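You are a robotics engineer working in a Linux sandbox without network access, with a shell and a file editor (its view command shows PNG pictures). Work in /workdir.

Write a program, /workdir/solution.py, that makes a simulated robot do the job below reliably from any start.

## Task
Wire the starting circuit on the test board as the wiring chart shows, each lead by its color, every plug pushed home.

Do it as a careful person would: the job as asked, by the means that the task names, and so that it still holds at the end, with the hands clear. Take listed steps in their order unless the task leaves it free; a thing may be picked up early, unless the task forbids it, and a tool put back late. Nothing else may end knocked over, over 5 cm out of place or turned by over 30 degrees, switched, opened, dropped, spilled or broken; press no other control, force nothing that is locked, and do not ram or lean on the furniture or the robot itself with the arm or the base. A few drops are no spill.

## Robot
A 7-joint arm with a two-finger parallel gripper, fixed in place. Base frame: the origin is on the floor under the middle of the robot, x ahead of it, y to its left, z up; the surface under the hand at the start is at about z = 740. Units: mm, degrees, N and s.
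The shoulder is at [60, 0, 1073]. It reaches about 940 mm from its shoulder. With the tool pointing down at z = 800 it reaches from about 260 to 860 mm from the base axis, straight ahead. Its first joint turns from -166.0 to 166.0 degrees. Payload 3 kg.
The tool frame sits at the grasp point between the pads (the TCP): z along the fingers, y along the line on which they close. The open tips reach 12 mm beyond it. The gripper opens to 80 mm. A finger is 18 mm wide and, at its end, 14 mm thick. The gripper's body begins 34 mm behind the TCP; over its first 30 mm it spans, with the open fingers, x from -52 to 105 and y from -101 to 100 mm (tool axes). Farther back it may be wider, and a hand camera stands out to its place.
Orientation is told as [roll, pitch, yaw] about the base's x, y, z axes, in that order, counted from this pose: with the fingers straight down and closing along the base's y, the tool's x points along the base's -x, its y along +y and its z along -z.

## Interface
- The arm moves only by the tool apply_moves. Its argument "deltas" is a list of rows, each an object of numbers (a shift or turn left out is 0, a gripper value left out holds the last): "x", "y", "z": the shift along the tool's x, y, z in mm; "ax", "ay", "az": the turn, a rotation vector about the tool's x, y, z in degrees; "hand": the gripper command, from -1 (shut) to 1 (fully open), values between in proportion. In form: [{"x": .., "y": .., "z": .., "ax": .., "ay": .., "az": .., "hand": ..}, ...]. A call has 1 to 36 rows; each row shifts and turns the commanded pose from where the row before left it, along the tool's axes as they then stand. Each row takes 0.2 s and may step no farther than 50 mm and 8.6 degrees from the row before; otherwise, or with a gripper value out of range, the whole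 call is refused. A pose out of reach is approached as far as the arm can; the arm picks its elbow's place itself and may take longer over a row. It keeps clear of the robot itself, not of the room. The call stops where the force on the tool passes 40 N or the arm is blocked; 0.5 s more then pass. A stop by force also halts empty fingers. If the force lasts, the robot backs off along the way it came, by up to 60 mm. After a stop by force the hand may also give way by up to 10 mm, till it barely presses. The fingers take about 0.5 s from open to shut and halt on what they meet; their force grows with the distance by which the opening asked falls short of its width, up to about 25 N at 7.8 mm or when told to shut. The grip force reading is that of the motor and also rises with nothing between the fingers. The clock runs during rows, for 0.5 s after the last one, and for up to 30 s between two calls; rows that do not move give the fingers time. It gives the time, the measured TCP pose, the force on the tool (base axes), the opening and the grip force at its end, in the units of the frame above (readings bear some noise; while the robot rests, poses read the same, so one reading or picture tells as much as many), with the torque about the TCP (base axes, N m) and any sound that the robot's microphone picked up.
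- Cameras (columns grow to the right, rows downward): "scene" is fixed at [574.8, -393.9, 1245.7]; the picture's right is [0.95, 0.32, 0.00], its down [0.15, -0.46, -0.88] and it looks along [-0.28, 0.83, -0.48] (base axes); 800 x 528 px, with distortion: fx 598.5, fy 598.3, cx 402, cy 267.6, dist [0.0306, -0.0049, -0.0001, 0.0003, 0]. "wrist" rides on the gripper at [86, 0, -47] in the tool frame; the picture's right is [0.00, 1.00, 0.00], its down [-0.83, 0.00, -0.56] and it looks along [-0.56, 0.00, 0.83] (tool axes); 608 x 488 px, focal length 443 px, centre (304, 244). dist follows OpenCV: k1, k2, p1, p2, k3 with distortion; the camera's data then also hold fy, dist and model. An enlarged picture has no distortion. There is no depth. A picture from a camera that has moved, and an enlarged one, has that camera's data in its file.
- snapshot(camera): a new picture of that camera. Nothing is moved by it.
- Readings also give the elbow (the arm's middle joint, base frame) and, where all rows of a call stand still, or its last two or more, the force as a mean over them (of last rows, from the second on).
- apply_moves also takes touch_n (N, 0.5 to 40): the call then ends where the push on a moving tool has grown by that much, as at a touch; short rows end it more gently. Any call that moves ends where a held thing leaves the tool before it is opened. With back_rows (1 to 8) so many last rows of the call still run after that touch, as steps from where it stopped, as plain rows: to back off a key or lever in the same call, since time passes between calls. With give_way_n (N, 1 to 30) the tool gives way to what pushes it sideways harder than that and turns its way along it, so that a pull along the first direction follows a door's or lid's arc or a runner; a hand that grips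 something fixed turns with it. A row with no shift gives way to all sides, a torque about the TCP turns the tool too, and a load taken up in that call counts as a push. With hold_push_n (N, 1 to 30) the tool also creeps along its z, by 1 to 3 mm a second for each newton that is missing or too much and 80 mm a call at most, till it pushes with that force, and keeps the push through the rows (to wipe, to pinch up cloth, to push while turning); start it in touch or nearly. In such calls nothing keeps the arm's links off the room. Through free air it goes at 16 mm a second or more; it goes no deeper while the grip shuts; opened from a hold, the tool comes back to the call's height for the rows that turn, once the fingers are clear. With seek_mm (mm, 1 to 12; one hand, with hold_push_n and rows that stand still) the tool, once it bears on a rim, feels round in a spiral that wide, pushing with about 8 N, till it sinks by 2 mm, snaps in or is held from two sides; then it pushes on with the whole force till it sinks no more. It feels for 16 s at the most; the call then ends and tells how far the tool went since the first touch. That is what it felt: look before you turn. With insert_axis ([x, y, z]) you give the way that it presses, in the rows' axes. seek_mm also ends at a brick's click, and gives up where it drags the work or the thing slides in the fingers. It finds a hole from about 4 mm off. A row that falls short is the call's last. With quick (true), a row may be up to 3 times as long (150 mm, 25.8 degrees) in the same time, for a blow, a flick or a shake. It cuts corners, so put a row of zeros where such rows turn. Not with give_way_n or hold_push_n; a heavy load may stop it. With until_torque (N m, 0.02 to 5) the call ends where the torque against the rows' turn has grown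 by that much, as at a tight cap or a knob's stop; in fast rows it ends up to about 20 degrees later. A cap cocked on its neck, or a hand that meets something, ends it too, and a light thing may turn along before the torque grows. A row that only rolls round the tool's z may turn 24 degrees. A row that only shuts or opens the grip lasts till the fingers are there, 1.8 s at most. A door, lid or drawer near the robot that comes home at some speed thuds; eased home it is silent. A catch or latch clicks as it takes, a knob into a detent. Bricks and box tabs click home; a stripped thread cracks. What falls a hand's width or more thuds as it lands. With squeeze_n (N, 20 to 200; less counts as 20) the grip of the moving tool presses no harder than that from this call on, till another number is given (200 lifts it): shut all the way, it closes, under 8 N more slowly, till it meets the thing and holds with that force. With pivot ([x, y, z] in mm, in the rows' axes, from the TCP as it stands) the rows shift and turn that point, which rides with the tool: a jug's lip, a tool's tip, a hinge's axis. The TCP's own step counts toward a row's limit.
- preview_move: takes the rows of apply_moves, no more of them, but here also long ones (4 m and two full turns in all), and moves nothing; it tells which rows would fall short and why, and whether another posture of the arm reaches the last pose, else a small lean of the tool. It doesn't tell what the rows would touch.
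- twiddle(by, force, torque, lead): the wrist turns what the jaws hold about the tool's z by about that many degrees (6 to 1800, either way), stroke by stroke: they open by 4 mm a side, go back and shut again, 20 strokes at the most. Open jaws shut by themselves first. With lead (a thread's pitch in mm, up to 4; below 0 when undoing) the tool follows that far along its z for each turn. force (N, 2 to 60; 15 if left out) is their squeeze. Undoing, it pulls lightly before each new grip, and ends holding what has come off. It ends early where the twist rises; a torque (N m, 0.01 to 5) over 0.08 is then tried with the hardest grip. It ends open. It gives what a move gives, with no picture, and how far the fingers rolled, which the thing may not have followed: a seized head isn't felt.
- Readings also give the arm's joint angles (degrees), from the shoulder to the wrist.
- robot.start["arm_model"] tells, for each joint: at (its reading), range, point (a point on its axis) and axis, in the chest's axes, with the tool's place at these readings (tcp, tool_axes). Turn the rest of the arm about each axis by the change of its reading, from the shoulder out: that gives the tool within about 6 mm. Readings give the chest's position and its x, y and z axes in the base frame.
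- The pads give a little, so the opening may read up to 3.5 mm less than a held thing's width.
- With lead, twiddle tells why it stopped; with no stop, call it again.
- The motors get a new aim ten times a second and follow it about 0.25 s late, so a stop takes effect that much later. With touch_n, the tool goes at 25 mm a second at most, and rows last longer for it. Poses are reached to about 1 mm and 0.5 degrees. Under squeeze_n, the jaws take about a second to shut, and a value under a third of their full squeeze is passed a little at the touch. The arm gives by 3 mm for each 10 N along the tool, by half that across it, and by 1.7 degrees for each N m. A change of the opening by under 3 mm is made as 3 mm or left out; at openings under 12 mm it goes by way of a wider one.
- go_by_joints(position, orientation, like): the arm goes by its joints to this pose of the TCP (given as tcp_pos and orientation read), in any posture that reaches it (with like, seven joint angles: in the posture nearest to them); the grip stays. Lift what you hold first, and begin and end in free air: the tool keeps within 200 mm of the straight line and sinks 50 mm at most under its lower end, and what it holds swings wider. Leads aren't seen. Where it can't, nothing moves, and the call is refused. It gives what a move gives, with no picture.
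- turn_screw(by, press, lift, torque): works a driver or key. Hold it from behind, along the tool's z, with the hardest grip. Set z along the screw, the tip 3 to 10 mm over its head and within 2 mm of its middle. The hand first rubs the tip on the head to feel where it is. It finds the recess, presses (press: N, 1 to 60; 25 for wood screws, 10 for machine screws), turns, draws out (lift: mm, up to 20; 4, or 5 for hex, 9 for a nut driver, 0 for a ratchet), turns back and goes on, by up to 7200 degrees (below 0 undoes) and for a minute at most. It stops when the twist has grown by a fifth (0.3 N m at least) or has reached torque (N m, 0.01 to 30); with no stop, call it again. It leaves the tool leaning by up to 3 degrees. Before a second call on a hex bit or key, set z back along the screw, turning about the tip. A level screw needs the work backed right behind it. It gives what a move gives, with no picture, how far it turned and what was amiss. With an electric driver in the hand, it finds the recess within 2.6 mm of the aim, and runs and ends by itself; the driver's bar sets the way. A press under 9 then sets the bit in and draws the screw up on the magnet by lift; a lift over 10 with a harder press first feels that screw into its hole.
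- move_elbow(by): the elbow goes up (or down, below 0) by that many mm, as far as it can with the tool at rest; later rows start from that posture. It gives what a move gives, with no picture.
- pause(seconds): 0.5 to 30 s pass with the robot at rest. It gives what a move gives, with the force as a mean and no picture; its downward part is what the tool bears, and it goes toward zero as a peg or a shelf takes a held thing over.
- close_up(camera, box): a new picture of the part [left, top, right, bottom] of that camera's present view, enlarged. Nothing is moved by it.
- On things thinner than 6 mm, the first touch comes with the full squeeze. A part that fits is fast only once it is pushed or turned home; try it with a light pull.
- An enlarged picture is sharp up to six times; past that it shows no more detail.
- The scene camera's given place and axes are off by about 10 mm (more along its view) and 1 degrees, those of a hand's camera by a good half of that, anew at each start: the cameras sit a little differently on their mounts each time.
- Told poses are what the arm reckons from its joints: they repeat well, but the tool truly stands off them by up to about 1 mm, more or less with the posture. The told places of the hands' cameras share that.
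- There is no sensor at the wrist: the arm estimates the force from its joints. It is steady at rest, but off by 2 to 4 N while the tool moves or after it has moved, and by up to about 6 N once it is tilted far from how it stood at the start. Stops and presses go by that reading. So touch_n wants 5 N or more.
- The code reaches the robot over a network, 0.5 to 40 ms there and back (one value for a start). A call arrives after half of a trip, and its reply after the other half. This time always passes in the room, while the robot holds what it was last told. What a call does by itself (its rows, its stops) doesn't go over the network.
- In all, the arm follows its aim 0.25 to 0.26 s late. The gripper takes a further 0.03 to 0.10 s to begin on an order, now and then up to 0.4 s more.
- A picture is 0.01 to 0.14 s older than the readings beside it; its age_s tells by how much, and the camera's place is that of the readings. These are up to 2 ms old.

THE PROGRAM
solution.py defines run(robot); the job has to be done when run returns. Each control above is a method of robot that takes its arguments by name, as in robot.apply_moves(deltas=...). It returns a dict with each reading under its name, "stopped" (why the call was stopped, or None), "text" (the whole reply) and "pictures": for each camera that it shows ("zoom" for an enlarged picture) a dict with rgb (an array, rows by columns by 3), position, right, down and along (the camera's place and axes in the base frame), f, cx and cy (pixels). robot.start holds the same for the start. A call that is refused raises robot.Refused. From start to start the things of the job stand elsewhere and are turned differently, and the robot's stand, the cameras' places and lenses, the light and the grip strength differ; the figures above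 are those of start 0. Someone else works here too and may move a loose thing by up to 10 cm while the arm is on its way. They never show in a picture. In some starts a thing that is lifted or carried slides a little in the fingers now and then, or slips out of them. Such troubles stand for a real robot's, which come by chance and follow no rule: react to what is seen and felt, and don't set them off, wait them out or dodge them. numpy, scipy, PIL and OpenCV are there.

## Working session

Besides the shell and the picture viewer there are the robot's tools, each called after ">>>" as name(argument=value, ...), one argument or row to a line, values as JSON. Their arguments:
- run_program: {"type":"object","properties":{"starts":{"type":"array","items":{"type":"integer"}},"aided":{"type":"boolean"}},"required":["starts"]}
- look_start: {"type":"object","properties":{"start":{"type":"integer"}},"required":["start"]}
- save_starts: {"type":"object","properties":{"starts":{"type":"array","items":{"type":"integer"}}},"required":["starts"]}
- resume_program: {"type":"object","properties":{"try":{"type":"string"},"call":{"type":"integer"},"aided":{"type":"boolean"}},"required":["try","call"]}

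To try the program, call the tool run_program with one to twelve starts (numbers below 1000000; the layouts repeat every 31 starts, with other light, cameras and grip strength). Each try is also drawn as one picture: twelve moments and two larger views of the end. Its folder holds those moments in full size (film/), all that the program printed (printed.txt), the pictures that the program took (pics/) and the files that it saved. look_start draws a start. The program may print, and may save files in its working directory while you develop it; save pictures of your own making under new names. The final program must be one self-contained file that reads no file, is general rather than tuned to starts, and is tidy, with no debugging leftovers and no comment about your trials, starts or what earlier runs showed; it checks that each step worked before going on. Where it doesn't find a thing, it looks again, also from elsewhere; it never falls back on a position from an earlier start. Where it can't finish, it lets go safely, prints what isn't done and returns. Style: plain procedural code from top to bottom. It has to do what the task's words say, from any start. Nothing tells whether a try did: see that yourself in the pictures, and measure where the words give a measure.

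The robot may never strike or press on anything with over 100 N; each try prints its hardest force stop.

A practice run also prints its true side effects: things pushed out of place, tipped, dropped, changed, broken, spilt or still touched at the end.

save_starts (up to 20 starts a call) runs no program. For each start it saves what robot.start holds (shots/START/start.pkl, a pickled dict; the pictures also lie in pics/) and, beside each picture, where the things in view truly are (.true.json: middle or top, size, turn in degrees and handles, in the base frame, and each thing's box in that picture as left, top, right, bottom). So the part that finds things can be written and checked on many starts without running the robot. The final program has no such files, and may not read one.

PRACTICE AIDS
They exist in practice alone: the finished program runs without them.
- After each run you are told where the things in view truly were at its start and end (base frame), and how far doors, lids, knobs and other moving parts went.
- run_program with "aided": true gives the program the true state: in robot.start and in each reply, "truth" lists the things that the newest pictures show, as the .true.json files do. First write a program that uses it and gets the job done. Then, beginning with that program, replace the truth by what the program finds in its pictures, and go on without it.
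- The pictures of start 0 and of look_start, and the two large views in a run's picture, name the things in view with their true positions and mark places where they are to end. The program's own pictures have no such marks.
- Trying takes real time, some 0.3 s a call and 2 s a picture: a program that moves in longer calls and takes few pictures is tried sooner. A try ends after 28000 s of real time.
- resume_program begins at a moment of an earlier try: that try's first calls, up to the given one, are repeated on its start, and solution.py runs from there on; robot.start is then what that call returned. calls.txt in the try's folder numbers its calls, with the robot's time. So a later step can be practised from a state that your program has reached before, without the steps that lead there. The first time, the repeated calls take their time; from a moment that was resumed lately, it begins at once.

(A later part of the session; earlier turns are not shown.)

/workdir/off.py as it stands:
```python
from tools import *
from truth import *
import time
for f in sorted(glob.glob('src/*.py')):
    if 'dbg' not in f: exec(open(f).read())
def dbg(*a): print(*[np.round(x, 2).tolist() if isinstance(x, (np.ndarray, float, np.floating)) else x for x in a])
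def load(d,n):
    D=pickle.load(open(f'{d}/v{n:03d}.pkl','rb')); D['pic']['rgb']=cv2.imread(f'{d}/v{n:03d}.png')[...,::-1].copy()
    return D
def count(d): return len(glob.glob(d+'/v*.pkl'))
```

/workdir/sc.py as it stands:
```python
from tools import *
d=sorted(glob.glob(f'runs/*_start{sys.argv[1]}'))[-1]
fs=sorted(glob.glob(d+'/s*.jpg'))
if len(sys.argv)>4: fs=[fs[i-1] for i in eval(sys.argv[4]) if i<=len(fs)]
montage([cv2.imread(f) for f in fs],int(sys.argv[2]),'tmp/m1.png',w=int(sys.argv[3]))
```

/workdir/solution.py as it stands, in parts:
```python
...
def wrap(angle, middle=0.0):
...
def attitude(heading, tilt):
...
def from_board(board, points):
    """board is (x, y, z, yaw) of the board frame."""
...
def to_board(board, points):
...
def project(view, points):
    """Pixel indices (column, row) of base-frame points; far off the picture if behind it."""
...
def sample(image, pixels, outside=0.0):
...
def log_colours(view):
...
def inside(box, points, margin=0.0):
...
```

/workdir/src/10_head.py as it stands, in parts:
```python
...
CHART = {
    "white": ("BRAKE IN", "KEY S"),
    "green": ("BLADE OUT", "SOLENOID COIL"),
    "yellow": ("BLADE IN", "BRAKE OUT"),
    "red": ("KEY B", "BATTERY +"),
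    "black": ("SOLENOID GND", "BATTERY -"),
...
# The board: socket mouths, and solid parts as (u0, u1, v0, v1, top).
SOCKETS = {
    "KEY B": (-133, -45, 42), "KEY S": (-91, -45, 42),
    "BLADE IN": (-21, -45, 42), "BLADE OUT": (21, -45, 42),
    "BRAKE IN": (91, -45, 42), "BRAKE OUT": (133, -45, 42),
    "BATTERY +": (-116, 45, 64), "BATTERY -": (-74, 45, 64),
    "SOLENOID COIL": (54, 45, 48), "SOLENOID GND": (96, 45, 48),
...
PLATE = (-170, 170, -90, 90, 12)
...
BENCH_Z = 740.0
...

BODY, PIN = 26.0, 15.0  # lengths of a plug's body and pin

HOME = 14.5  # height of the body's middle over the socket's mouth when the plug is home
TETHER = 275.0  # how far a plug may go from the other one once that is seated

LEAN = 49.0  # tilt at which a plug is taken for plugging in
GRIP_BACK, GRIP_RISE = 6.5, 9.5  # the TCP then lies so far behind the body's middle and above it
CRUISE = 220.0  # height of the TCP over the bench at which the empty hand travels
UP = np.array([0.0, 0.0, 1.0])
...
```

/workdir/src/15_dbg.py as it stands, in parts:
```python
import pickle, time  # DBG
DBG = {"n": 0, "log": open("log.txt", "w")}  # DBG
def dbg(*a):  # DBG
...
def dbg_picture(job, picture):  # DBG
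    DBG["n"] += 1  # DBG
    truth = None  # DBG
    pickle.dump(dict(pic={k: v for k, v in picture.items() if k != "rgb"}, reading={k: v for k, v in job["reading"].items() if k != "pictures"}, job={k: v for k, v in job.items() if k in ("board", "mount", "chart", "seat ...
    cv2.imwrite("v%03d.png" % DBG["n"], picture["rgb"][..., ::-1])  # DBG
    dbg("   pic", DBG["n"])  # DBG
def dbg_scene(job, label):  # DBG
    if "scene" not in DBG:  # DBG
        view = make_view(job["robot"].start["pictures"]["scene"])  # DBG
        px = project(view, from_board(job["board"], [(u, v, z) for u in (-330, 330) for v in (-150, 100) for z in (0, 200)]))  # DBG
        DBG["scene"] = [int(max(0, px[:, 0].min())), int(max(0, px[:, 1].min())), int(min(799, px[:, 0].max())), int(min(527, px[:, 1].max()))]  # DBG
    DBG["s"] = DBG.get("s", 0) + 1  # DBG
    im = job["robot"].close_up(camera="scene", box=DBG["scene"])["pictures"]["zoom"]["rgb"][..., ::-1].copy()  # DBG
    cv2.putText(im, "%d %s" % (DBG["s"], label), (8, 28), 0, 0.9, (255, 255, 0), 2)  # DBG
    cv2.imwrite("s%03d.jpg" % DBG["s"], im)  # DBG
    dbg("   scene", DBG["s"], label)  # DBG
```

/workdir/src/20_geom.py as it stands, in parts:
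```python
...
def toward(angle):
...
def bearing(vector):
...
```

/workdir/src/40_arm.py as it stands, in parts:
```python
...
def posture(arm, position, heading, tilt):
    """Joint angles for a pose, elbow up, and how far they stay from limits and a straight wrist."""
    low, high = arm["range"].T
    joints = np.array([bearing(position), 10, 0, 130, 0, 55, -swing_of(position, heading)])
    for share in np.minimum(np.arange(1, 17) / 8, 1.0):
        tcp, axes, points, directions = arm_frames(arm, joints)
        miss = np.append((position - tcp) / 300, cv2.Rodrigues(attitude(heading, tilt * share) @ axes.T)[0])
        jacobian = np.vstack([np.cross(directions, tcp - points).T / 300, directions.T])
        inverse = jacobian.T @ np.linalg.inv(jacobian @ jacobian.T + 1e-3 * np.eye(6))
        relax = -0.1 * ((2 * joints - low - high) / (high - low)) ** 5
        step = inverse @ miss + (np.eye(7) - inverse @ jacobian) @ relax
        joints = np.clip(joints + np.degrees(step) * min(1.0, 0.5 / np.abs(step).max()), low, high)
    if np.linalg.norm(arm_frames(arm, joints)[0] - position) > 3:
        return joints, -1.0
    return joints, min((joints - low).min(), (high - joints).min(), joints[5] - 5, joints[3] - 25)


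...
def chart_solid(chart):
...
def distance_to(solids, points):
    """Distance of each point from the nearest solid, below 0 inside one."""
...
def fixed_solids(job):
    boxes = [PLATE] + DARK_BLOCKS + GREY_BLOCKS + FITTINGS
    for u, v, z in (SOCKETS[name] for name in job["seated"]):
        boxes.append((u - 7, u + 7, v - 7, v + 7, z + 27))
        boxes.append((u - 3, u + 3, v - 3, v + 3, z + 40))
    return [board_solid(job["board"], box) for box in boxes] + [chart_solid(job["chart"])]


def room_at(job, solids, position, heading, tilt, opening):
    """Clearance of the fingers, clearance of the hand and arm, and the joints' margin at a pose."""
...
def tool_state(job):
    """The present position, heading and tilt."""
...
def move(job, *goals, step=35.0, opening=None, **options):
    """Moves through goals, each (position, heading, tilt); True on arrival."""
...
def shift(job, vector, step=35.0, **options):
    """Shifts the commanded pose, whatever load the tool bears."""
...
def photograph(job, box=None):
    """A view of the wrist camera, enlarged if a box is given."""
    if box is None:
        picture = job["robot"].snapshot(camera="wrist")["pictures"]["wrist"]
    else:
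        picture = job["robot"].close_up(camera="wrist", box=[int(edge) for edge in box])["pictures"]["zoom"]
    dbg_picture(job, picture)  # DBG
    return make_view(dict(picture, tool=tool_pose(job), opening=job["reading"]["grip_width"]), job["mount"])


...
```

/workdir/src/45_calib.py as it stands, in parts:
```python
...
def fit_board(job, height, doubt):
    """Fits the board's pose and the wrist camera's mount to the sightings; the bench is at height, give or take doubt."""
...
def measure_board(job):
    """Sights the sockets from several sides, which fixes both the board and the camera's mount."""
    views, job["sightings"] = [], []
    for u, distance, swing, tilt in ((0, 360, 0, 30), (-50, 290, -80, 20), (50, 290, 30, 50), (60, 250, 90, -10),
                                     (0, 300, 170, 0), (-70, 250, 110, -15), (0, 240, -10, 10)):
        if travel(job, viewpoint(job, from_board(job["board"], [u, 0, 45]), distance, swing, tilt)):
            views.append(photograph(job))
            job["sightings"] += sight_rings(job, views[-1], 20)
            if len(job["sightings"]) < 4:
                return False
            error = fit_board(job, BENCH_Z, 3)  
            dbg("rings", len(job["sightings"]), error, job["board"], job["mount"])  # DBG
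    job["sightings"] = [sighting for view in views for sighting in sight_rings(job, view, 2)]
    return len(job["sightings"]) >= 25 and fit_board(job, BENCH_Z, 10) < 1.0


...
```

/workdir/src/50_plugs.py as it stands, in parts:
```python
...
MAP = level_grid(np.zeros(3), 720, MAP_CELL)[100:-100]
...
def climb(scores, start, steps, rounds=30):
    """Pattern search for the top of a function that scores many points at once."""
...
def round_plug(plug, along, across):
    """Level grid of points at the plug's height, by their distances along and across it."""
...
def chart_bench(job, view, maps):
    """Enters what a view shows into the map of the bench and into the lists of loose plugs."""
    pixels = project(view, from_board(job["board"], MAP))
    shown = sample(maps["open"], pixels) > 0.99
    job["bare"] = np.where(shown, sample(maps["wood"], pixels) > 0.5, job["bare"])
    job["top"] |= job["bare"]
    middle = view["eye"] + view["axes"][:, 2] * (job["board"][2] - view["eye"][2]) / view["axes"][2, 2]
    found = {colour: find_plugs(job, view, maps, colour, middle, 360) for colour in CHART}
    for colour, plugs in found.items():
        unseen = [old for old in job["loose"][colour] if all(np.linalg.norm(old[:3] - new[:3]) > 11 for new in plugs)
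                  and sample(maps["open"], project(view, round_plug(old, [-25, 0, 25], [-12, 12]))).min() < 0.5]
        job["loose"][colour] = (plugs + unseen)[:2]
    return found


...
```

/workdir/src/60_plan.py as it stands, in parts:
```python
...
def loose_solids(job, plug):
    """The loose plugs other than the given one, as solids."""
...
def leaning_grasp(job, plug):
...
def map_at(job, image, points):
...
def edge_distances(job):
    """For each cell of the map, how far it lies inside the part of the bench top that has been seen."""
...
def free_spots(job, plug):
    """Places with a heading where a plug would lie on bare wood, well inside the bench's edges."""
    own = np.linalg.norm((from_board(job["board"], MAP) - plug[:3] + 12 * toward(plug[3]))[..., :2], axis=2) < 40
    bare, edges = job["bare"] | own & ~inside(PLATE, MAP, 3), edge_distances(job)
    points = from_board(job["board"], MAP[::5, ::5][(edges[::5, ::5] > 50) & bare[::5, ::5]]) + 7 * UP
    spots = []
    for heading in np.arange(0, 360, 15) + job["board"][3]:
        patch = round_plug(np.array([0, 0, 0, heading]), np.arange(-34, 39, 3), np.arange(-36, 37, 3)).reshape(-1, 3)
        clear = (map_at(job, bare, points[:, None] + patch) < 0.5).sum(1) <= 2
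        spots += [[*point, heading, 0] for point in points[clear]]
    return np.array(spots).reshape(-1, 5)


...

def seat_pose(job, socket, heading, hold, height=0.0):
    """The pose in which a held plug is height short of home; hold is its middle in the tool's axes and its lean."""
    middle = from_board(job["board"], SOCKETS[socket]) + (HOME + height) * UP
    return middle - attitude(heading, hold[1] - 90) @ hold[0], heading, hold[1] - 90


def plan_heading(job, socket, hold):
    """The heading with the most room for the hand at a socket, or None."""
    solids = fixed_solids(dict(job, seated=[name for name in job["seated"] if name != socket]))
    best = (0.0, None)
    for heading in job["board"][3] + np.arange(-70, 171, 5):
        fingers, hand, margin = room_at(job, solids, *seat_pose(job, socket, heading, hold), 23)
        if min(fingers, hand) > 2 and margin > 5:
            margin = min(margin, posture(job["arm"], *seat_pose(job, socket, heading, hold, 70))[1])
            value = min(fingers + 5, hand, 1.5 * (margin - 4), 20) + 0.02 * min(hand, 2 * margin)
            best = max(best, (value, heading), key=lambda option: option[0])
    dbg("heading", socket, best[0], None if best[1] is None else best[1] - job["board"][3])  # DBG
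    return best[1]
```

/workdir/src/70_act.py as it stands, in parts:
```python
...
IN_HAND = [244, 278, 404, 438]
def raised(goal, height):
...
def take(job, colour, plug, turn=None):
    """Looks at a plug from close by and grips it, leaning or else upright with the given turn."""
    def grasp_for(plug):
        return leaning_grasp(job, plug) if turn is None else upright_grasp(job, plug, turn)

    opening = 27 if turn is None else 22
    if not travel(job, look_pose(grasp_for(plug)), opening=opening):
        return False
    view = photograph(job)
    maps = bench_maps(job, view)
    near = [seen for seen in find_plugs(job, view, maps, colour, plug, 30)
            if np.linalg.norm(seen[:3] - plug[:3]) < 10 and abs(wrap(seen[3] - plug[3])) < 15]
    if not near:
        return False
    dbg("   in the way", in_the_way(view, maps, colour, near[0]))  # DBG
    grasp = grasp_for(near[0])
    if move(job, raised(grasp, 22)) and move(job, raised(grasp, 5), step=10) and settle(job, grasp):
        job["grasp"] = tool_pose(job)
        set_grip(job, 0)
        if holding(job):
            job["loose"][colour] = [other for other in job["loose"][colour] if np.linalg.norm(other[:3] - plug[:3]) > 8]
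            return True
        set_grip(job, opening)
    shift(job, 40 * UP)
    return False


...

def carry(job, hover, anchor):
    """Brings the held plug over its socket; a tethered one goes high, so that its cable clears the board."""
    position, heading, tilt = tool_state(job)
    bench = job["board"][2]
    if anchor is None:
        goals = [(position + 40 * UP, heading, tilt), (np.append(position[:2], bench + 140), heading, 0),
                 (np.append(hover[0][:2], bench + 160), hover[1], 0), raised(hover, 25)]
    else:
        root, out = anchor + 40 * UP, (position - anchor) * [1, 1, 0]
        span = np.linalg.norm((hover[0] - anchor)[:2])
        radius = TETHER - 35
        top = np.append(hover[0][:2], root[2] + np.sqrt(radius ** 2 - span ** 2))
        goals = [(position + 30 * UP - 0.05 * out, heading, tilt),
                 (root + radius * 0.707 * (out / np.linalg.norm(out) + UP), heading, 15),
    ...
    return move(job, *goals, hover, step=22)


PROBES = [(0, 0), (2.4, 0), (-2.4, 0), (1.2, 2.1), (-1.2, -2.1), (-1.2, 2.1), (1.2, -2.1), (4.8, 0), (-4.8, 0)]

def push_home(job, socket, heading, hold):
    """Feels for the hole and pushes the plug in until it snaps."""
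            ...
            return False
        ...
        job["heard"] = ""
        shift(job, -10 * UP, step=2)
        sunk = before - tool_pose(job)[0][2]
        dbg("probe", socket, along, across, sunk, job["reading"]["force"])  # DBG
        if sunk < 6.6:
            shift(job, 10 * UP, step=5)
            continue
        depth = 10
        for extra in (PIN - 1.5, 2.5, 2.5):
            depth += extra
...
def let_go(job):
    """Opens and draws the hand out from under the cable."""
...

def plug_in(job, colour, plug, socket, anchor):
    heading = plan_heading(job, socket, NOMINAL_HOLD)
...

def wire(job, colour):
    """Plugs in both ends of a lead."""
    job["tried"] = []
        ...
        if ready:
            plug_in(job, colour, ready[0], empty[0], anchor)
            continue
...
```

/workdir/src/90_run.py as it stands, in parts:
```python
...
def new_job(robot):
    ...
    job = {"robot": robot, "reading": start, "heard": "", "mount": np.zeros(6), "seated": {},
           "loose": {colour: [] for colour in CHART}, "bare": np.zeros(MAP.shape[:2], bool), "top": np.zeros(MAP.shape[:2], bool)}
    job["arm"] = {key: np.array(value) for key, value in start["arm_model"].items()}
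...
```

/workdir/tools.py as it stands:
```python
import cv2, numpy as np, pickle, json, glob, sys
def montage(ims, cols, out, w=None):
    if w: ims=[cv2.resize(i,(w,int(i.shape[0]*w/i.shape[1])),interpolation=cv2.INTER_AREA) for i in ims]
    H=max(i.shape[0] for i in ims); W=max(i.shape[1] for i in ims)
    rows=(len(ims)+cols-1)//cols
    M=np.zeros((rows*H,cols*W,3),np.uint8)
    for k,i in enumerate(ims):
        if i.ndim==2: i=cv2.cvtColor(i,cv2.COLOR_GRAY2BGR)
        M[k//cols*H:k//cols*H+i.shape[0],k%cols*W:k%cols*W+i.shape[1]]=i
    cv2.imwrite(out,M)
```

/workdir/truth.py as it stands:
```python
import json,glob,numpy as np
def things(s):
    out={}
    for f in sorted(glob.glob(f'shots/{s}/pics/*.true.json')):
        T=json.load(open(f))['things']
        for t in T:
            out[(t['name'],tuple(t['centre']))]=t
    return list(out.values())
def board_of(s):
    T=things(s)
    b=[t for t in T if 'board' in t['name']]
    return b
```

```bash
cd /workdir && cat > t_prev.py <<'EOF'
from off import *
out=pickle.load(open('runs/014_start0/prev.pkl','rb'))
s=pickle.load(open('shots/0/start.pkl','rb'))
arm={k:np.array(v) for k,v in s['arm_model'].items()}; arm['chest']=s['chest position']; b=bearing(s['tcp_pos'])
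for T in (49,0,-41):
    print('tilt',T,' '.join('%6d'%p for p in range(-110,210,20)))
    for R in (300,360,430,510,600,690,760):
        row=[]
        for r,t,z,psi,ok,txt in out:
            if r==R and t==T:
                j,m=posture(arm,r*toward(b)+z*UP,b+180+psi,t)
                row.append('%s%2d/%-3d'%(' ' if ok else 'X',max(-9,m),j[5]))
        print('%6d '%R,''.join(row))
print([o[5] for o in out if not o[4]][3][:600])
EOF
python3 t_prev.py
```

```text
tilt 49   -110    -90    -70    -50    -30    -10     10     30     50     70     90    110    130    150    170    190
   300  X 8/48  12/44  16/45  21/50  25/54  28/57  29/58  28/58  25/55  21/51  17/48  12/49 X 8/53 X-1/-33X-1/-33X-1/-33
   360   -8/-3  17/25  25/44  31/53  36/60  39/64  40/65  39/63  35/59  29/52  23/41   9/14  -9/-10X-1/-33X-1/-33X-1/-33
   430   -4/0   26/31  36/48  43/59  49/66  53/71  54/72  52/70  47/65  41/56  33/44  15/20  -9/-9  -1/-33 -1/-33X-1/-33
   510    3/8   31/36  48/53  57/65  55/75  53/81  52/82  54/79  56/71  55/60  41/46  19/24  -9/-7  -9/-33 -1/-33X-1/-33
   600   12/17  36/41  50/59  46/75  42/87  38/95  38/96  40/91  44/81  49/67  45/50  23/28  -6/-1  -9/-25 -1/-33 -1/-33
   690   21/26  42/49  38/70  29/89 X-1/110X-1/125X-1/126X-1/114 22/97  35/77  41/57  29/34   2/7   -9/-17 -1/-33 -1/-33
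   760   29/34  33/58 X17/84 X-1/99 X-1/99 X-1/110X-1/111X-1/105X-1/112X-1/95 X30/66  35/41  10/15  -9/-10 -9/-27 -9/-31
tilt 0   -110    -90    -70    -50    -30    -10     10     30     50     70     90    110    130    150    170    190
   300  X-1/-10X-1/-10X-1/-10X-1/-10X-1/-10X-1/-10X-1/-10X-1/-10X-1/-10X-1/-10X-1/-10X-1/-10X-1/-10X-1/-10X-1/-10X-1/-10
   360   -7/-2  -7/-2  -8/-3  -8/-3  -8/-3  -8/-3  -8/-3  -8/-3  -8/-3  -8/-3  -8/-3  -8/-3  -8/-3  -8/-3  -8/-3  -8/-3 
   430    0/5    0/4    0/4    0/4    0/4    0/4    0/4    0/4    0/4    0/4    0/4    0/4    0/4    0/4    0/4    0/4  
   510    8/13   8/13   7/12   7/12   7/12   7/12   7/12   7/12   7/12   7/12   7/12   7/12   7/12   7/12   8/13   8/13 
   600   16/23  17/22  17/22  17/22  17/22  17/22  17/22  17/22  17/22  17/22  17/22  17/22  17/22  17/22  17/22  17/22 
   690   14/34  28/33  28/33  28/33  28/33  28/33  28/33  28/33  28/33  28/33  28/33  28/33  28/33  28/33  28/33  28/33 
   760   12/44  29/43  38/43  38/43  38/43  38/43  38/43  38/43  38/43  38/43  38/43  38/43  38/43  38/43  38/43  27/43 
tilt -41   -110    -90    -70    -50    -30    -10     10     30     50     70     90    110    130    150    170    190
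   300  X 0/51 X 0/49 X-1/13 X-1/-5 X-1/-33X-1/-33X-1/-33X-1/-33X-1/-27X 2/42 X 6/45  10/48  14/51  18/53  20/55  21/56 
   360  X 0/48 X 0/45 X 0/42 X 0/40 X-1/57 X-1/-33X-1/-33X-1/-33X 8/36  11/39  15/43  19/48  24/53  28/57  31/60  30/61 
   430  X 0/46 X 0/32 X 0/28 X 0/28 X-9/-31 -1/-33 -1/-33 -1/-33 -9/-25 21/30  25/40  31/49  37/56  42/62  37/66  29/67 
   510    0/51   0/35   0/18  -8/-3  -9/-26 -1/-33 -1/-33 -1/-33 -9/-16 16/21  34/39  45/51  52/61  48/69  39/74  29/76 
   600    0/58   0/41   3/24  -2/2   -9/-18 -1/-33 -1/-33 -9/-26 -9/-6  15/20  36/41  51/56  57/69  52/79  40/86  28/87 
   690    0/68   2/50  10/31   5/10  -9/-9  -9/-23 -9/-26 -9/-15 -1/3   22/27  42/47  48/65  41/81  30/95 X14/107X 8/111
   760    0/82   5/60  14/39  12/17  -7/-2  -9/-15 -9/-17 -9/-7   6/11  29/34  42/55  33/76 X-1/106X-1/108X-1/122X-1/122
would fall short: row 8, 9, 10, 11, 12 (row 8: the arm would meet the robot's body; short by 9.0 mm and 16.0 degrees; no clear posture reaches the last pose from here; it does with the tool turned by [-12.0, 5.0, -8.0] degrees about the base axes)
```

```bash
cd /workdir && python3 - <<'EOF'
import re
def sub(f,a,b,n=1):
    s=open(f).read(); assert a in s,(f,a); open(f,'w').write(s.replace(a,b)) 
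f='src/10_head.py'
s=open(f).read()
a=s.index('SOCKETS = {'); b=s.index('PLATE =')
s=s[:a]+s[a:b].replace(', 42)',', 43.5)').replace(', 64)',', 65.5)').replace(', 48)',', 49.5)')+s[b:]
s=s.replace('26.0, 15.0','26.0, 14.0').replace("HOME = 14.5  # height of the body's middle over the socket's mouth when the plug is home\n","")
s=s.replace("TETHER = 275.0","LANE = 255.0  # how far from the first socket a lead's free plug is laid\nHANG = 440.0  # height of the TCP over the bench at which a lead hangs clear\nTETHER = 275.0")
s=s.replace("6.5, 9.5","6.0, 9.5")
open(f,'w').write(s)
sub('src/40_arm.py','joints[5] - 5,','joints[5] + 12,')
sub('src/40_arm.py','''    if box is None:
        picture''','''    job["reading"] = job["robot"].pause(seconds=0.5)
    if box is None:
        picture''')
sub('src/40_arm.py','(u - 7, u + 7, v - 7, v + 7, z + 27)','(u - 7, u + 7, v - 7, v + 7, z + 26)')
sub('src/40_arm.py','z + 40))','z + 38))')
sub('src/45_calib.py','fit_board(job, BENCH_Z, 3)  ','fit_board(job, BENCH_Z, 3)')
sub('src/50_plugs.py','''    job["bare"] = np.where(shown, sample(maps["wood"], pixels) > 0.5, job["bare"])
    job["top"] |= job["bare"]
''','''    for name in job["map"]:
        job["map"][name] = np.where(shown, sample(maps[name], pixels) > 0.5, job["map"][name])
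    job["top"] |= job["map"]["wood"]
''')
sub('src/90_run.py','''"bare": np.zeros(MAP.shape[:2], bool), "top": np.zeros(MAP.shape[:2], bool)}''','''"top": np.zeros(MAP.shape[:2], bool),
           "map": {name: np.zeros(MAP.shape[:2], bool) for name in ("wood", *CHART)}}''')
sub('src/60_plan.py','job["bare"] | own','job["map"]["wood"] | own')
f='src/60_plan.py'
s=open(f).read()
a=s.index('def seat_pose')
s=s[:a]+'''def seat_pose(job, socket, heading, hold, height=0.0):
    """The pose in which a held plug's body is height above the socket's mouth."""
    root = from_board(job["board"], SOCKETS[socket]) + height * UP
    return root - attitude(heading, LEAN - 90) @ hold_frame(hold)[0], heading, LEAN - 90


def heading_values(job, socket, seated):
    """For each heading with room for the hand at a socket, how ample that room is."""
    solids = fixed_solids(dict(job, seated=[name for name in seated if name != socket]))
    values = {}
    for heading in job["board"][3] + np.arange(-70, 171, 5):
        fingers, hand, margin = room_at(job, solids, *seat_pose(job, socket, heading, NOMINAL_HOLD, 1), 23)
        if min(fingers, hand) > 1 and margin > 4:
            margin = min(margin, posture(job["arm"], *seat_pose(job, socket, heading, NOMINAL_HOLD, 70))[1])
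            values[heading] = min(hand, 1.5 * (margin - 3), 15) + 0.02 * min(hand, 2 * margin)
    return values


def lane_values(job, colour, socket):
    """For each direction from a socket, how well the lead's free plug would lie there."""
    bare = job["map"]["wood"] | cv2.dilate(job["map"][colour].astype(np.uint8), np.ones((3, 3))).astype(bool)
    edges, values = edge_distances(job), {}
    others = dict(job, seated=[*job["seated"], socket], loose={name: plugs for name, plugs in job["loose"].items() if name != colour})
    start = from_board(job["board"], [*SOCKETS[socket][:2], 7])
    for lane in job["board"][3] + np.arange(-180, 180, 5):
        spot = np.append(start + LANE * toward(lane), [lane, 0])
        strip = round_plug(spot, np.arange(-60, 91, 3), np.arange(-45, 46, 3))
        edge = map_at(job, edges, strip[15]).min()
        if edge < 30 or inside(PLATE, to_board(job["board"], strip), 5).any() or distance_to([chart_solid(job["chart"])], strip[15]).min() < 110:
            continue
        _, hand, margin = room_at(job, fixed_solids(others) + loose_solids(others, np.zeros(5)), *leaning_grasp(job, spot), 27)
        clutter = (map_at(job, bare, strip) < 0.5).sum()
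        values[lane] = (0.3 * np.clip(hand, -5, 20) + 0.25 * np.clip(margin, 0, 25) + 0.15 * min(edge, 70)
                        - 5 * min(clutter, 8) / 8 - 0.06 * clutter)
    return values


def plan_lead(job, colour):
    """The socket to fill first, the hand's heading there and the lane for the free plug, or None."""
    options = []
    for first, second in (CHART[colour], CHART[colour][::-1]):
        later = max(heading_values(job, second, [*job["seated"], first]).values(), default=-99)
        lanes = lane_values(job, colour, first)
        for heading, room in heading_values(job, first, job["seated"]).items():
            options += [(value + min(room, 13) + 0.2 * room + min(later, 12) + 0.12 * min(abs(wrap(heading - lane)), 90), first, heading, lane)
                        for lane, value in lanes.items()]
    return max(options)[1:] if options else None

'''
open(f,'w').write(s)

open('src/55_hold.py','w').write('''
NOMINAL_HOLD = np.array([GRIP_BACK + BODY / 2, 0, -GRIP_RISE])


def hold_frame(hold):
    """A hold tells where the root of the pin is from the TCP: along the plug, across it and toward the camera.

    Gives the root and those three directions in the tool's axes.
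    """
    return attitude(0, LEAN).T @ hold[:3], attitude(0, LEAN).T


def held_outline():
    """Points on the outline of a held plug, counted from the root of its pin, and their outward directions."""
    rows = [(t, 2, 0, 0, 1) for t in np.arange(1.5, 7, 0.5)]
    rows += [(PIN - 2 + 2 * np.cos(a), 2 * np.sin(a), 0, np.cos(a), np.sin(a)) for a in np.radians(np.arange(5, 96, 10))]
    rows += [(0, y, 2, 1, 0) for y in np.arange(0.2, 4.1, 0.3)]
    rows += [(t, 6, 4.2, 0, 1) for t in np.arange(-6, -2, 0.4)]
    rows = np.vstack([rows, np.array(rows) * [1, -1, 1, 1, -1]])
    return rows[:, :3], np.column_stack([rows[:, 3:], np.zeros(len(rows))])


def fit_hold(view):
    """How the plug sits in the fingers: (how sharply its outline shows there, hold)."""
    image = cv2.GaussianBlur(log_colours(view), (0, 0), 0.002 * view["f"])
    position, axes = view["tool"]
    points, normals = held_outline()

    def scores(holds):
        inner, outer = (sample(image, project(view, (points + gap * normals + holds[:, None]) @ attitude(0, LEAN) @ axes.T + position))
                        for gap in (-0.35, 0.35))
        return np.sqrt(np.minimum(np.linalg.norm(inner - outer, axis=2), 0.6)).mean(1)

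    holds = NOMINAL_HOLD + [(along, across, 0) for along in np.arange(-9, 10, 0.3) for across in np.arange(-2, 2.1, 0.3)]
    return climb(scores, holds[scores(holds).argmax()], [0.15, 0.15, 0])

''')

f='src/70_act.py'
s=open(f).read()
a=s.index('def carry'); b=s.index('PROBES =')
s=s[:a]+'''def lay_lead(job, hover, lane):
    """Lifts the held plug till its lead hangs clear, lays the free plug in a lane and goes on to hover."""
    position, heading, tilt = tool_state(job)
    bench = job["board"][2]
    top = np.append(position[:2], bench + HANG) - 40 * toward(heading)
    top[:2] *= min(1.0, 620 / np.linalg.norm(top[:2]))
    landing = np.append(hover[0][:2], bench + HANG) + (LANE + 45) * toward(lane) + SAG * toward(hover[1])
    if not move(job, (position + 50 * UP, heading, tilt), (top - (HANG - 250) * UP, heading, 10), (top, heading, 0), step=25):
        return False
    dbg_scene(job, "hang")  # DBG
    if not move(job, (landing, hover[1], 0), step=22):
        return False
    job["robot"].pause(seconds=2)
    dbg_scene(job, "landing")  # DBG
    return move(job, (np.append(hover[0][:2], bench + 170), hover[1], -10), raised(hover, 20), hover, step=15)


SAG = 60


def swing_over(job, hover, anchor):
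    """Takes the second plug high over the seated one, so that its cable clears the board, and on to hover."""
    position, heading, tilt = tool_state(job)
    root, out = anchor + 40 * UP, (position - anchor) * [1, 1, 0]
    span = np.linalg.norm((hover[0] - anchor)[:2])
    radius = TETHER - 35
    top = np.append(hover[0][:2], root[2] + np.sqrt(radius ** 2 - span ** 2))
    return move(job, (position + 30 * UP - 0.05 * out, heading, tilt),
                (root + radius * 0.707 * (out / np.linalg.norm(out) + UP), heading, 15),
                (root + radius * UP, heading, 0), (top, hover[1], 0), raised(hover, 45), hover, step=22)


'''+s[b:]
s=s.replace('PROBES = [(0, 0), (2.4, 0), (-2.4, 0), (1.2, 2.1), (-1.2, -2.1), (-1.2, 2.1), (1.2, -2.1), (4.8, 0), (-4.8, 0)]',
 'PROBES = [(-0.5, 0), (-3, 0), (2, 0), (-5.5, 0), (4.5, 0), (-1.7, 2), (-1.7, -2), (0.8, 2), (0.8, -2), (-8, 0)]')
s=s.replace('''        shift(job, -10 * UP, step=2)''','''        shift(job, -8.5 * UP, step=2)''').replace('sunk < 6.6','sunk < 5.3').replace('shift(job, 10 * UP, step=5)','shift(job, 8.5 * UP, step=5)').replace('depth = 10','depth = 8.5').replace('(PIN - 1.5, 2.5, 2.5)','(PIN - 1, 2.5, 2.5)')
a=s.index('def plug_in')
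s=s[:a]+'''def plug_in(job, colour, plug, anchor):
    if anchor is None:
        socket, heading, lane = plan_lead(job, colour)
        dbg("plan", socket, heading - job["board"][3], lane - job["board"][3])  # DBG
    else:
        socket = next(name for name in CHART[colour] if name not in job["seated"])
        values = heading_values(job, socket, job["seated"])
        if not values:
            return
        heading = max(values, key=values.get)
        dbg("plan", socket, heading - job["board"][3], values[heading])  # DBG
    if not take(job, colour, plug):
        return
    hover = seat_pose(job, socket, heading, NOMINAL_HOLD, PIN + 20)
    arrived = lay_lead(job, hover, lane) if anchor is None else swing_over(job, hover, anchor)
    score, hold = fit_hold(photograph(job, IN_HAND))
    dbg("hold", score, hold)  # DBG
    dbg_scene(job, "hover " + socket)  # DBG
    if arrived and push_home(job, socket, heading, hold):
        job["seated"][socket] = heading
        if anchor is None:
            job["loose"][colour] = [np.append(from_board(job["board"], [*SOCKETS[socket][:2], 7]) + LANE * toward(lane), [lane, 0])]
    let_go(job)
    dbg_scene(job, "left " + socket)  # DBG

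'''+s[s.index('\ndef wire'):]
s=s.replace('plug_in(job, colour, ready[0], empty[0], anchor)','plug_in(job, colour, ready[0], anchor)')
s=s.replace('''    if not near:
        return False''','''    if not near:
        dbg("take: not seen")  # DBG
        return False''')
open(f,'w').write(s)
sub('src/15_dbg.py','for z in (0, 200)','for z in (0, 300)')
sub('src/15_dbg.py','for u in (-330, 330)','for u in (-400, 400)')
sub('src/15_dbg.py','"grasp", "arm")','"grasp", "arm", "map", "top")')
sub('src/15_dbg.py','pickle.dump(dict(','gzip.open("v%03d.pkl" % DBG["n"], "wb", 1).write(pickle.dumps(dict(')
sub('src/15_dbg.py',', open("v%03d.pkl" % DBG["n"], "wb"))','))')
sub('src/15_dbg.py','import pickle, time','import gzip, pickle, time')
sub('off.py',"D=pickle.load(open(f'{d}/v{n:03d}.pkl','rb'));","import gzip; raw=open(f'{d}/v{n:03d}.pkl','rb').read(); D=pickle.loads(gzip.decompress(raw) if raw[:2]==b'\\x1f\\x8b' else raw);")
EOF
cat > lg.sh <<'EOF'
#!/bin/bash
# lg.sh START : condensed log of the latest run of that start
d=$(ls -d runs/*_start$1 | tail -1)
grep -v -e '   pic' -e '   plug' -e '   scene' -e '^rings' $d/log.txt | grep -v -E '   mv .*\] *(snap)? *$' | cut -c1-${2:-170}
EOF
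chmod +x lg.sh; cat src/*.py > solution.py && python3 -c "import solution" && rm -f log.txt
```

```text
(no output)
```

>>> run_program(
  starts=[0,2],
)

```text
start 0: the program ran to its end; ended at 966 s after 706 calls; force stops 0; side effects: none; picture: runs/015_start0/film.png
truly, at the start (base frame, mm): red jumper lead middle [216.0, 677.0, 743.0]; red bullet plug middle [90.0, 661.0, 746.0], turned -73.0 degrees; red bullet plug middle [103.0, 619.0, 746.0], turned -73.0 degrees; white jumper lead middle [599.0, 184.0, 743.0]; white bullet plug middle [499.0, 105.0, 746.0], turned -42.0 degrees; white bullet plug middle [532.0, 76.0, 746.0], turned -42.0 degrees; yellow jumper lead middle [178.0, 534.0, 743.0]; yellow bullet plug middle [61.0, 489.0, 746.0], turned -63.0 degrees; yellow bullet plug middle [81.0, 450.0, 746.0], turned -63.0 degrees; green jumper lead middle [90.0, 575.0, 743.0]; green bullet plug middle [-38.0, 577.0, 746.0], turned -81.0 degrees; green bullet plug middle [-31.0, 534.0, 746.0], turned -81.0 degrees; black jumper lead middle [534.0, 309.0, 743.0]; black bullet plug middle [447.0, 214.0, 746.0], turned -28.0 degrees; black bullet plug middle [486.0, 193.0, 746.0], turned -28.0 degrees; wiring chart middle [547.0, 558.0, 873.0], turned -43.0 degrees
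truly, at the end (base frame, mm): red jumper lead middle [140.0, 527.0, 767.0]; red bullet plug middle [112.0, 723.0, 746.0], turned 16.0 degrees; red bullet plug middle [207.0, 452.0, 791.0], turned 154.0 degrees; white jumper lead middle [268.0, 372.0, 806.0]; white bullet plug middle [365.0, 294.0, 791.0], turned 80.0 degrees; white bullet plug middle [237.0, 422.0, 791.0], turned -90.0 degrees; yellow jumper lead middle [417.0, 177.0, 772.0]; yellow bullet plug middle [395.0, 264.0, 791.0], turned 95.0 degrees; yellow bullet plug middle [594.0, 114.0, 746.0], turned -114.0 degrees; green jumper lead middle [354.0, 303.0, 832.0]; green bullet plug middle [316.0, 343.0, 791.0], turned -35.0 degrees; green bullet plug middle [403.0, 383.0, 797.0], turned 168.0 degrees; black jumper lead middle [329.0, 379.0, 847.0]; black bullet plug middle [312.0, 474.0, 813.0], turned -4.0 degrees; black bullet plug middle [433.0, 354.0, 797.0], turned 160.0 degrees; wiring chart middle [547.0, 558.0, 873.0], turned -43.0 degrees
Empty: ['BLADE IN', 'BATTERY +']

start 2: the program ran to its end; ended at 1461 s after 1131 calls; force stops 0; side effects: none; picture: runs/015_start2/film.png
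truly, at the start (base frame, mm): red jumper lead middle [197.0, 455.0, 751.0]; red bullet plug middle [84.0, 403.0, 746.0], turned -57.0 degrees; red bullet plug middle [108.0, 366.0, 746.0], turned -57.0 degrees; white jumper lead middle [644.0, 136.0, 743.0]; white bullet plug middle [545.0, 55.0, 746.0], turned -41.0 degrees; white bullet plug middle [579.0, 26.0, 746.0], turned -41.0 degrees; yellow jumper lead middle [230.0, 599.0, 743.0]; yellow bullet plug middle [151.0, 498.0, 746.0], turned -28.0 degrees; yellow bullet plug middle [190.0, 477.0, 746.0], turned -28.0 degrees; green jumper lead middle [61.0, 634.0, 743.0]; green bullet plug middle [-31.0, 545.0, 746.0], turned -36.0 degrees; green bullet plug middle [4.0, 519.0, 746.0], turned -36.0 degrees; black jumper lead middle [653.0, 272.0, 743.0]; black bullet plug middle [553.0, 193.0, 746.0], turned -42.0 degrees; black bullet plug middle [586.0, 163.0, 746.0], turned -42.0 degrees
truly, at the end (base frame, mm): red jumper lead middle [186.0, 480.0, 767.0]; red bullet plug middle [158.0, 677.0, 746.0], turned 22.0 degrees; red bullet plug middle [242.0, 416.0, 791.0], turned 155.0 degrees; white jumper lead middle [304.0, 315.0, 812.0]; white bullet plug middle [401.0, 258.0, 791.0], turned 79.0 degrees; white bullet plug middle [272.0, 387.0, 791.0], turned -90.0 degrees; yellow jumper lead middle [428.0, 121.0, 757.0]; yellow bullet plug middle [438.0, 242.0, 791.0], turned -5.0 degrees; yellow bullet plug middle [597.0, 45.0, 746.0], turned -118.0 degrees; green jumper lead middle [379.0, 260.0, 815.0]; green bullet plug middle [438.0, 348.0, 796.0], turned 76.0 degrees; green bullet plug middle [351.0, 308.0, 791.0], turned 145.0 degrees; black jumper lead middle [378.0, 405.0, 840.0]; black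 bullet plug middle [468.0, 318.0, 797.0], turned 80.0 degrees; black bullet plug middle [348.0, 439.0, 813.0], turned -95.0 degrees; wiring chart middle [552.0, 548.0, 873.0], turned -53.0 degrees
Empty: ['BLADE IN', 'BRAKE OUT', 'BATTERY +']
```

```bash
cd /workdir; ./lg.sh 0 120 | head -120; python3 sc.py 0 5 400 "range(1,26)"
```

```text
board 0.81 [330.0, 400.0, 740.0, -42.0]
chart 0.9100000262260437 [548.82, 559.29, 739.88, -43.03]
== wire white ['BRAKE IN', 'KEY S'] [0, 0]
plan BRAKE IN 35.0 -20.0
   in the way 0
hold 0.71 [21.25, -0.01, -9.5]
probe BRAKE IN -0.5 0 3.7 [-4.1, -2.1, 16.4]
probe BRAKE IN -3 0 7.3 [-0.9, -0.4, 7.1]
pushed BRAKE IN -0.03   snap [-0.2, -3.1, 16.8]
== wire white ['KEY S'] [0]
plan KEY S 45.0 12.28
   in the way 0
hold 0.74 [20.28, -0.09, -9.5]
probe KEY S -0.5 0 2.3 [-1.3, -3.8, 18.2]
probe KEY S -3 0 6.9 [2.3, 0.0, 6.1]
pushed KEY S -0.16   snap [-2.0, -2.4, 17.2]
== wire green ['BLADE OUT', 'SOLENOID COIL'] [0, 0]
plan SOLENOID COIL 125.0 5.0
   in the way 0
hold 0.77 [20.61, -0.32, -9.5]
probe SOLENOID COIL -0.5 0 2.5 [-1.8, -3.2, 14.9]
probe SOLENOID COIL -3 0 6.6 [-2.5, -0.6, 5.2]
pushed SOLENOID COIL 0.51   snap [-3.5, 1.2, 13.3]
== wire green ['BLADE OUT'] [0]
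plan BLADE OUT 100.0 12.89
   in the way 0
hold 0.76 [16.81, -0.22, -9.5]
probe BLADE OUT -0.5 0 6.5 [-0.6, -0.9, 6.5]
pushed BLADE OUT 0.42   snap [-3.0, -3.3, 17.0]
== wire yellow ['BLADE IN', 'BRAKE OUT'] [0, 0]
plan BRAKE OUT 50.0 -20.0
   in the way 0
hold 0.74 [20.5, 0.19, -9.5]
probe BRAKE OUT -0.5 0 2.7 [-4.3, -0.7, 19.4]
probe BRAKE OUT -3 0 6.3 [0.1, -1.0, 6.6]
pushed BRAKE OUT 0.42   snap [-1.5, -1.1, 18.7]
== wire yellow ['BLADE IN'] [0]
shift (0, [375.0, -135.0, 7.0], -15)
   in the way 0
== wire yellow ['BLADE IN'] [0]
shift (0, [375.0, -105.0, 7.0], -15)
   in the way 0
== wire yellow ['BLADE IN'] [0]
shift (0, [375.0, -75.0, 7.0], -15)
take: not seen
== wire yellow ['BLADE IN'] [0]
shift (0, [405.0, -105.0, 7.0], -15)
take: not seen
== wire yellow ['BLADE IN'] [0]
shift (0, [405.0, -75.0, 7.0], -15)
   in the way 0
== wire yellow ['BLADE IN'] [0]
shift (0, [405.0, -45.0, 7.0], -15)
   in the way 0
== wire yellow ['BLADE IN'] [0]
shift (0, [375.0, -15.0, 7.0], 0)
   in the way 0
== wire red ['KEY B', 'BATTERY +'] [0, 0, 4]
plan KEY B 110.0 -160.0
   in the way 0
hold 0.77 [21.1, -0.5, -9.5]
probe KEY B -0.5 0 6.8 [-1.5, -0.9, 5.9]
pushed KEY B 0.02   snap [-2.2, -3.5, 16.0]
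== wire red ['BATTERY +'] [0]
shift (180, [-390.0, -105.0, 7.0], -165)
   in the way 0
== wire red ['BATTERY +'] [0]
shift (180, [-390.0, -75.0, 7.0], -165)
   in the way 0
== wire red ['BATTERY +'] [0]
shift (180, [-390.0, -45.0, 7.0], -165)
   in the way 0
== wire red ['BATTERY +'] [0]
shift (180, [-390.0, -15.0, 7.0], -165)
   in the way 0
== wire red ['BATTERY +'] [0]
shift (180, [-390.0, 15.0, 7.0], -180)
   in the way 0
== wire red ['BATTERY +'] [0]
shift (180, [-390.0, 45.0, 7.0], -180)
   in the way 0
== wire red ['BATTERY +'] [0]
shift (180, [-390.0, 75.0, 7.0], -180)
   in the way 0
== wire black ['SOLENOID GND', 'BATTERY -'] [0, 0]
shift None
shift (0, [270.0, -0.0, 7.0], -105)
   in the way 0
== wire black ['SOLENOID GND', 'BATTERY -'] [0, 0]
shift None
shift (0, [255.0, 30.0, 7.0], -105)
   in the way 0
== wire black ['SOLENOID GND', 'BATTERY -'] [0, 0]
shift None
shift (0, [285.0, 30.0, 7.0], -105)
   in the way 0
== wire black ['SOLENOID GND', 'BATTERY -'] [0, 0]
plan SOLENOID GND 115.0 0.0
   in the way 0
hold 0.77 [19.91, -0.42, -9.5]
probe SOLENOID GND -0.5 0 7.9 [-3.2, -0.5, 3.8]
pushed SOLENOID GND 0.21   snap [-6.3, -4.0, 19.9]
== wire black ['BATTERY -'] [0]
shift (0, [315.0, 75.0, 7.0], 0)
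   in the way 0
== wire black ['BATTERY -'] [0]
plan BATTERY - 40.0 15.71
   in the way 0
hold 0.76 [18.37, -0.14, -9.5]
probe BATTERY - -0.5 0 1.7 [-3.8, -3.2, 17.9]
probe BATTERY - -3 0 1.7 [-3.2, -4.4, 19.6]
probe BATTERY - 2 0 2.6 [-3.2, -3.9, 15.9]
probe BATTERY - -5.5 0 5.7 [-2.1, -3.1, 9.3]
pushed BATTERY - -0.05    snap [1.0, -5.5, 17.3]
```

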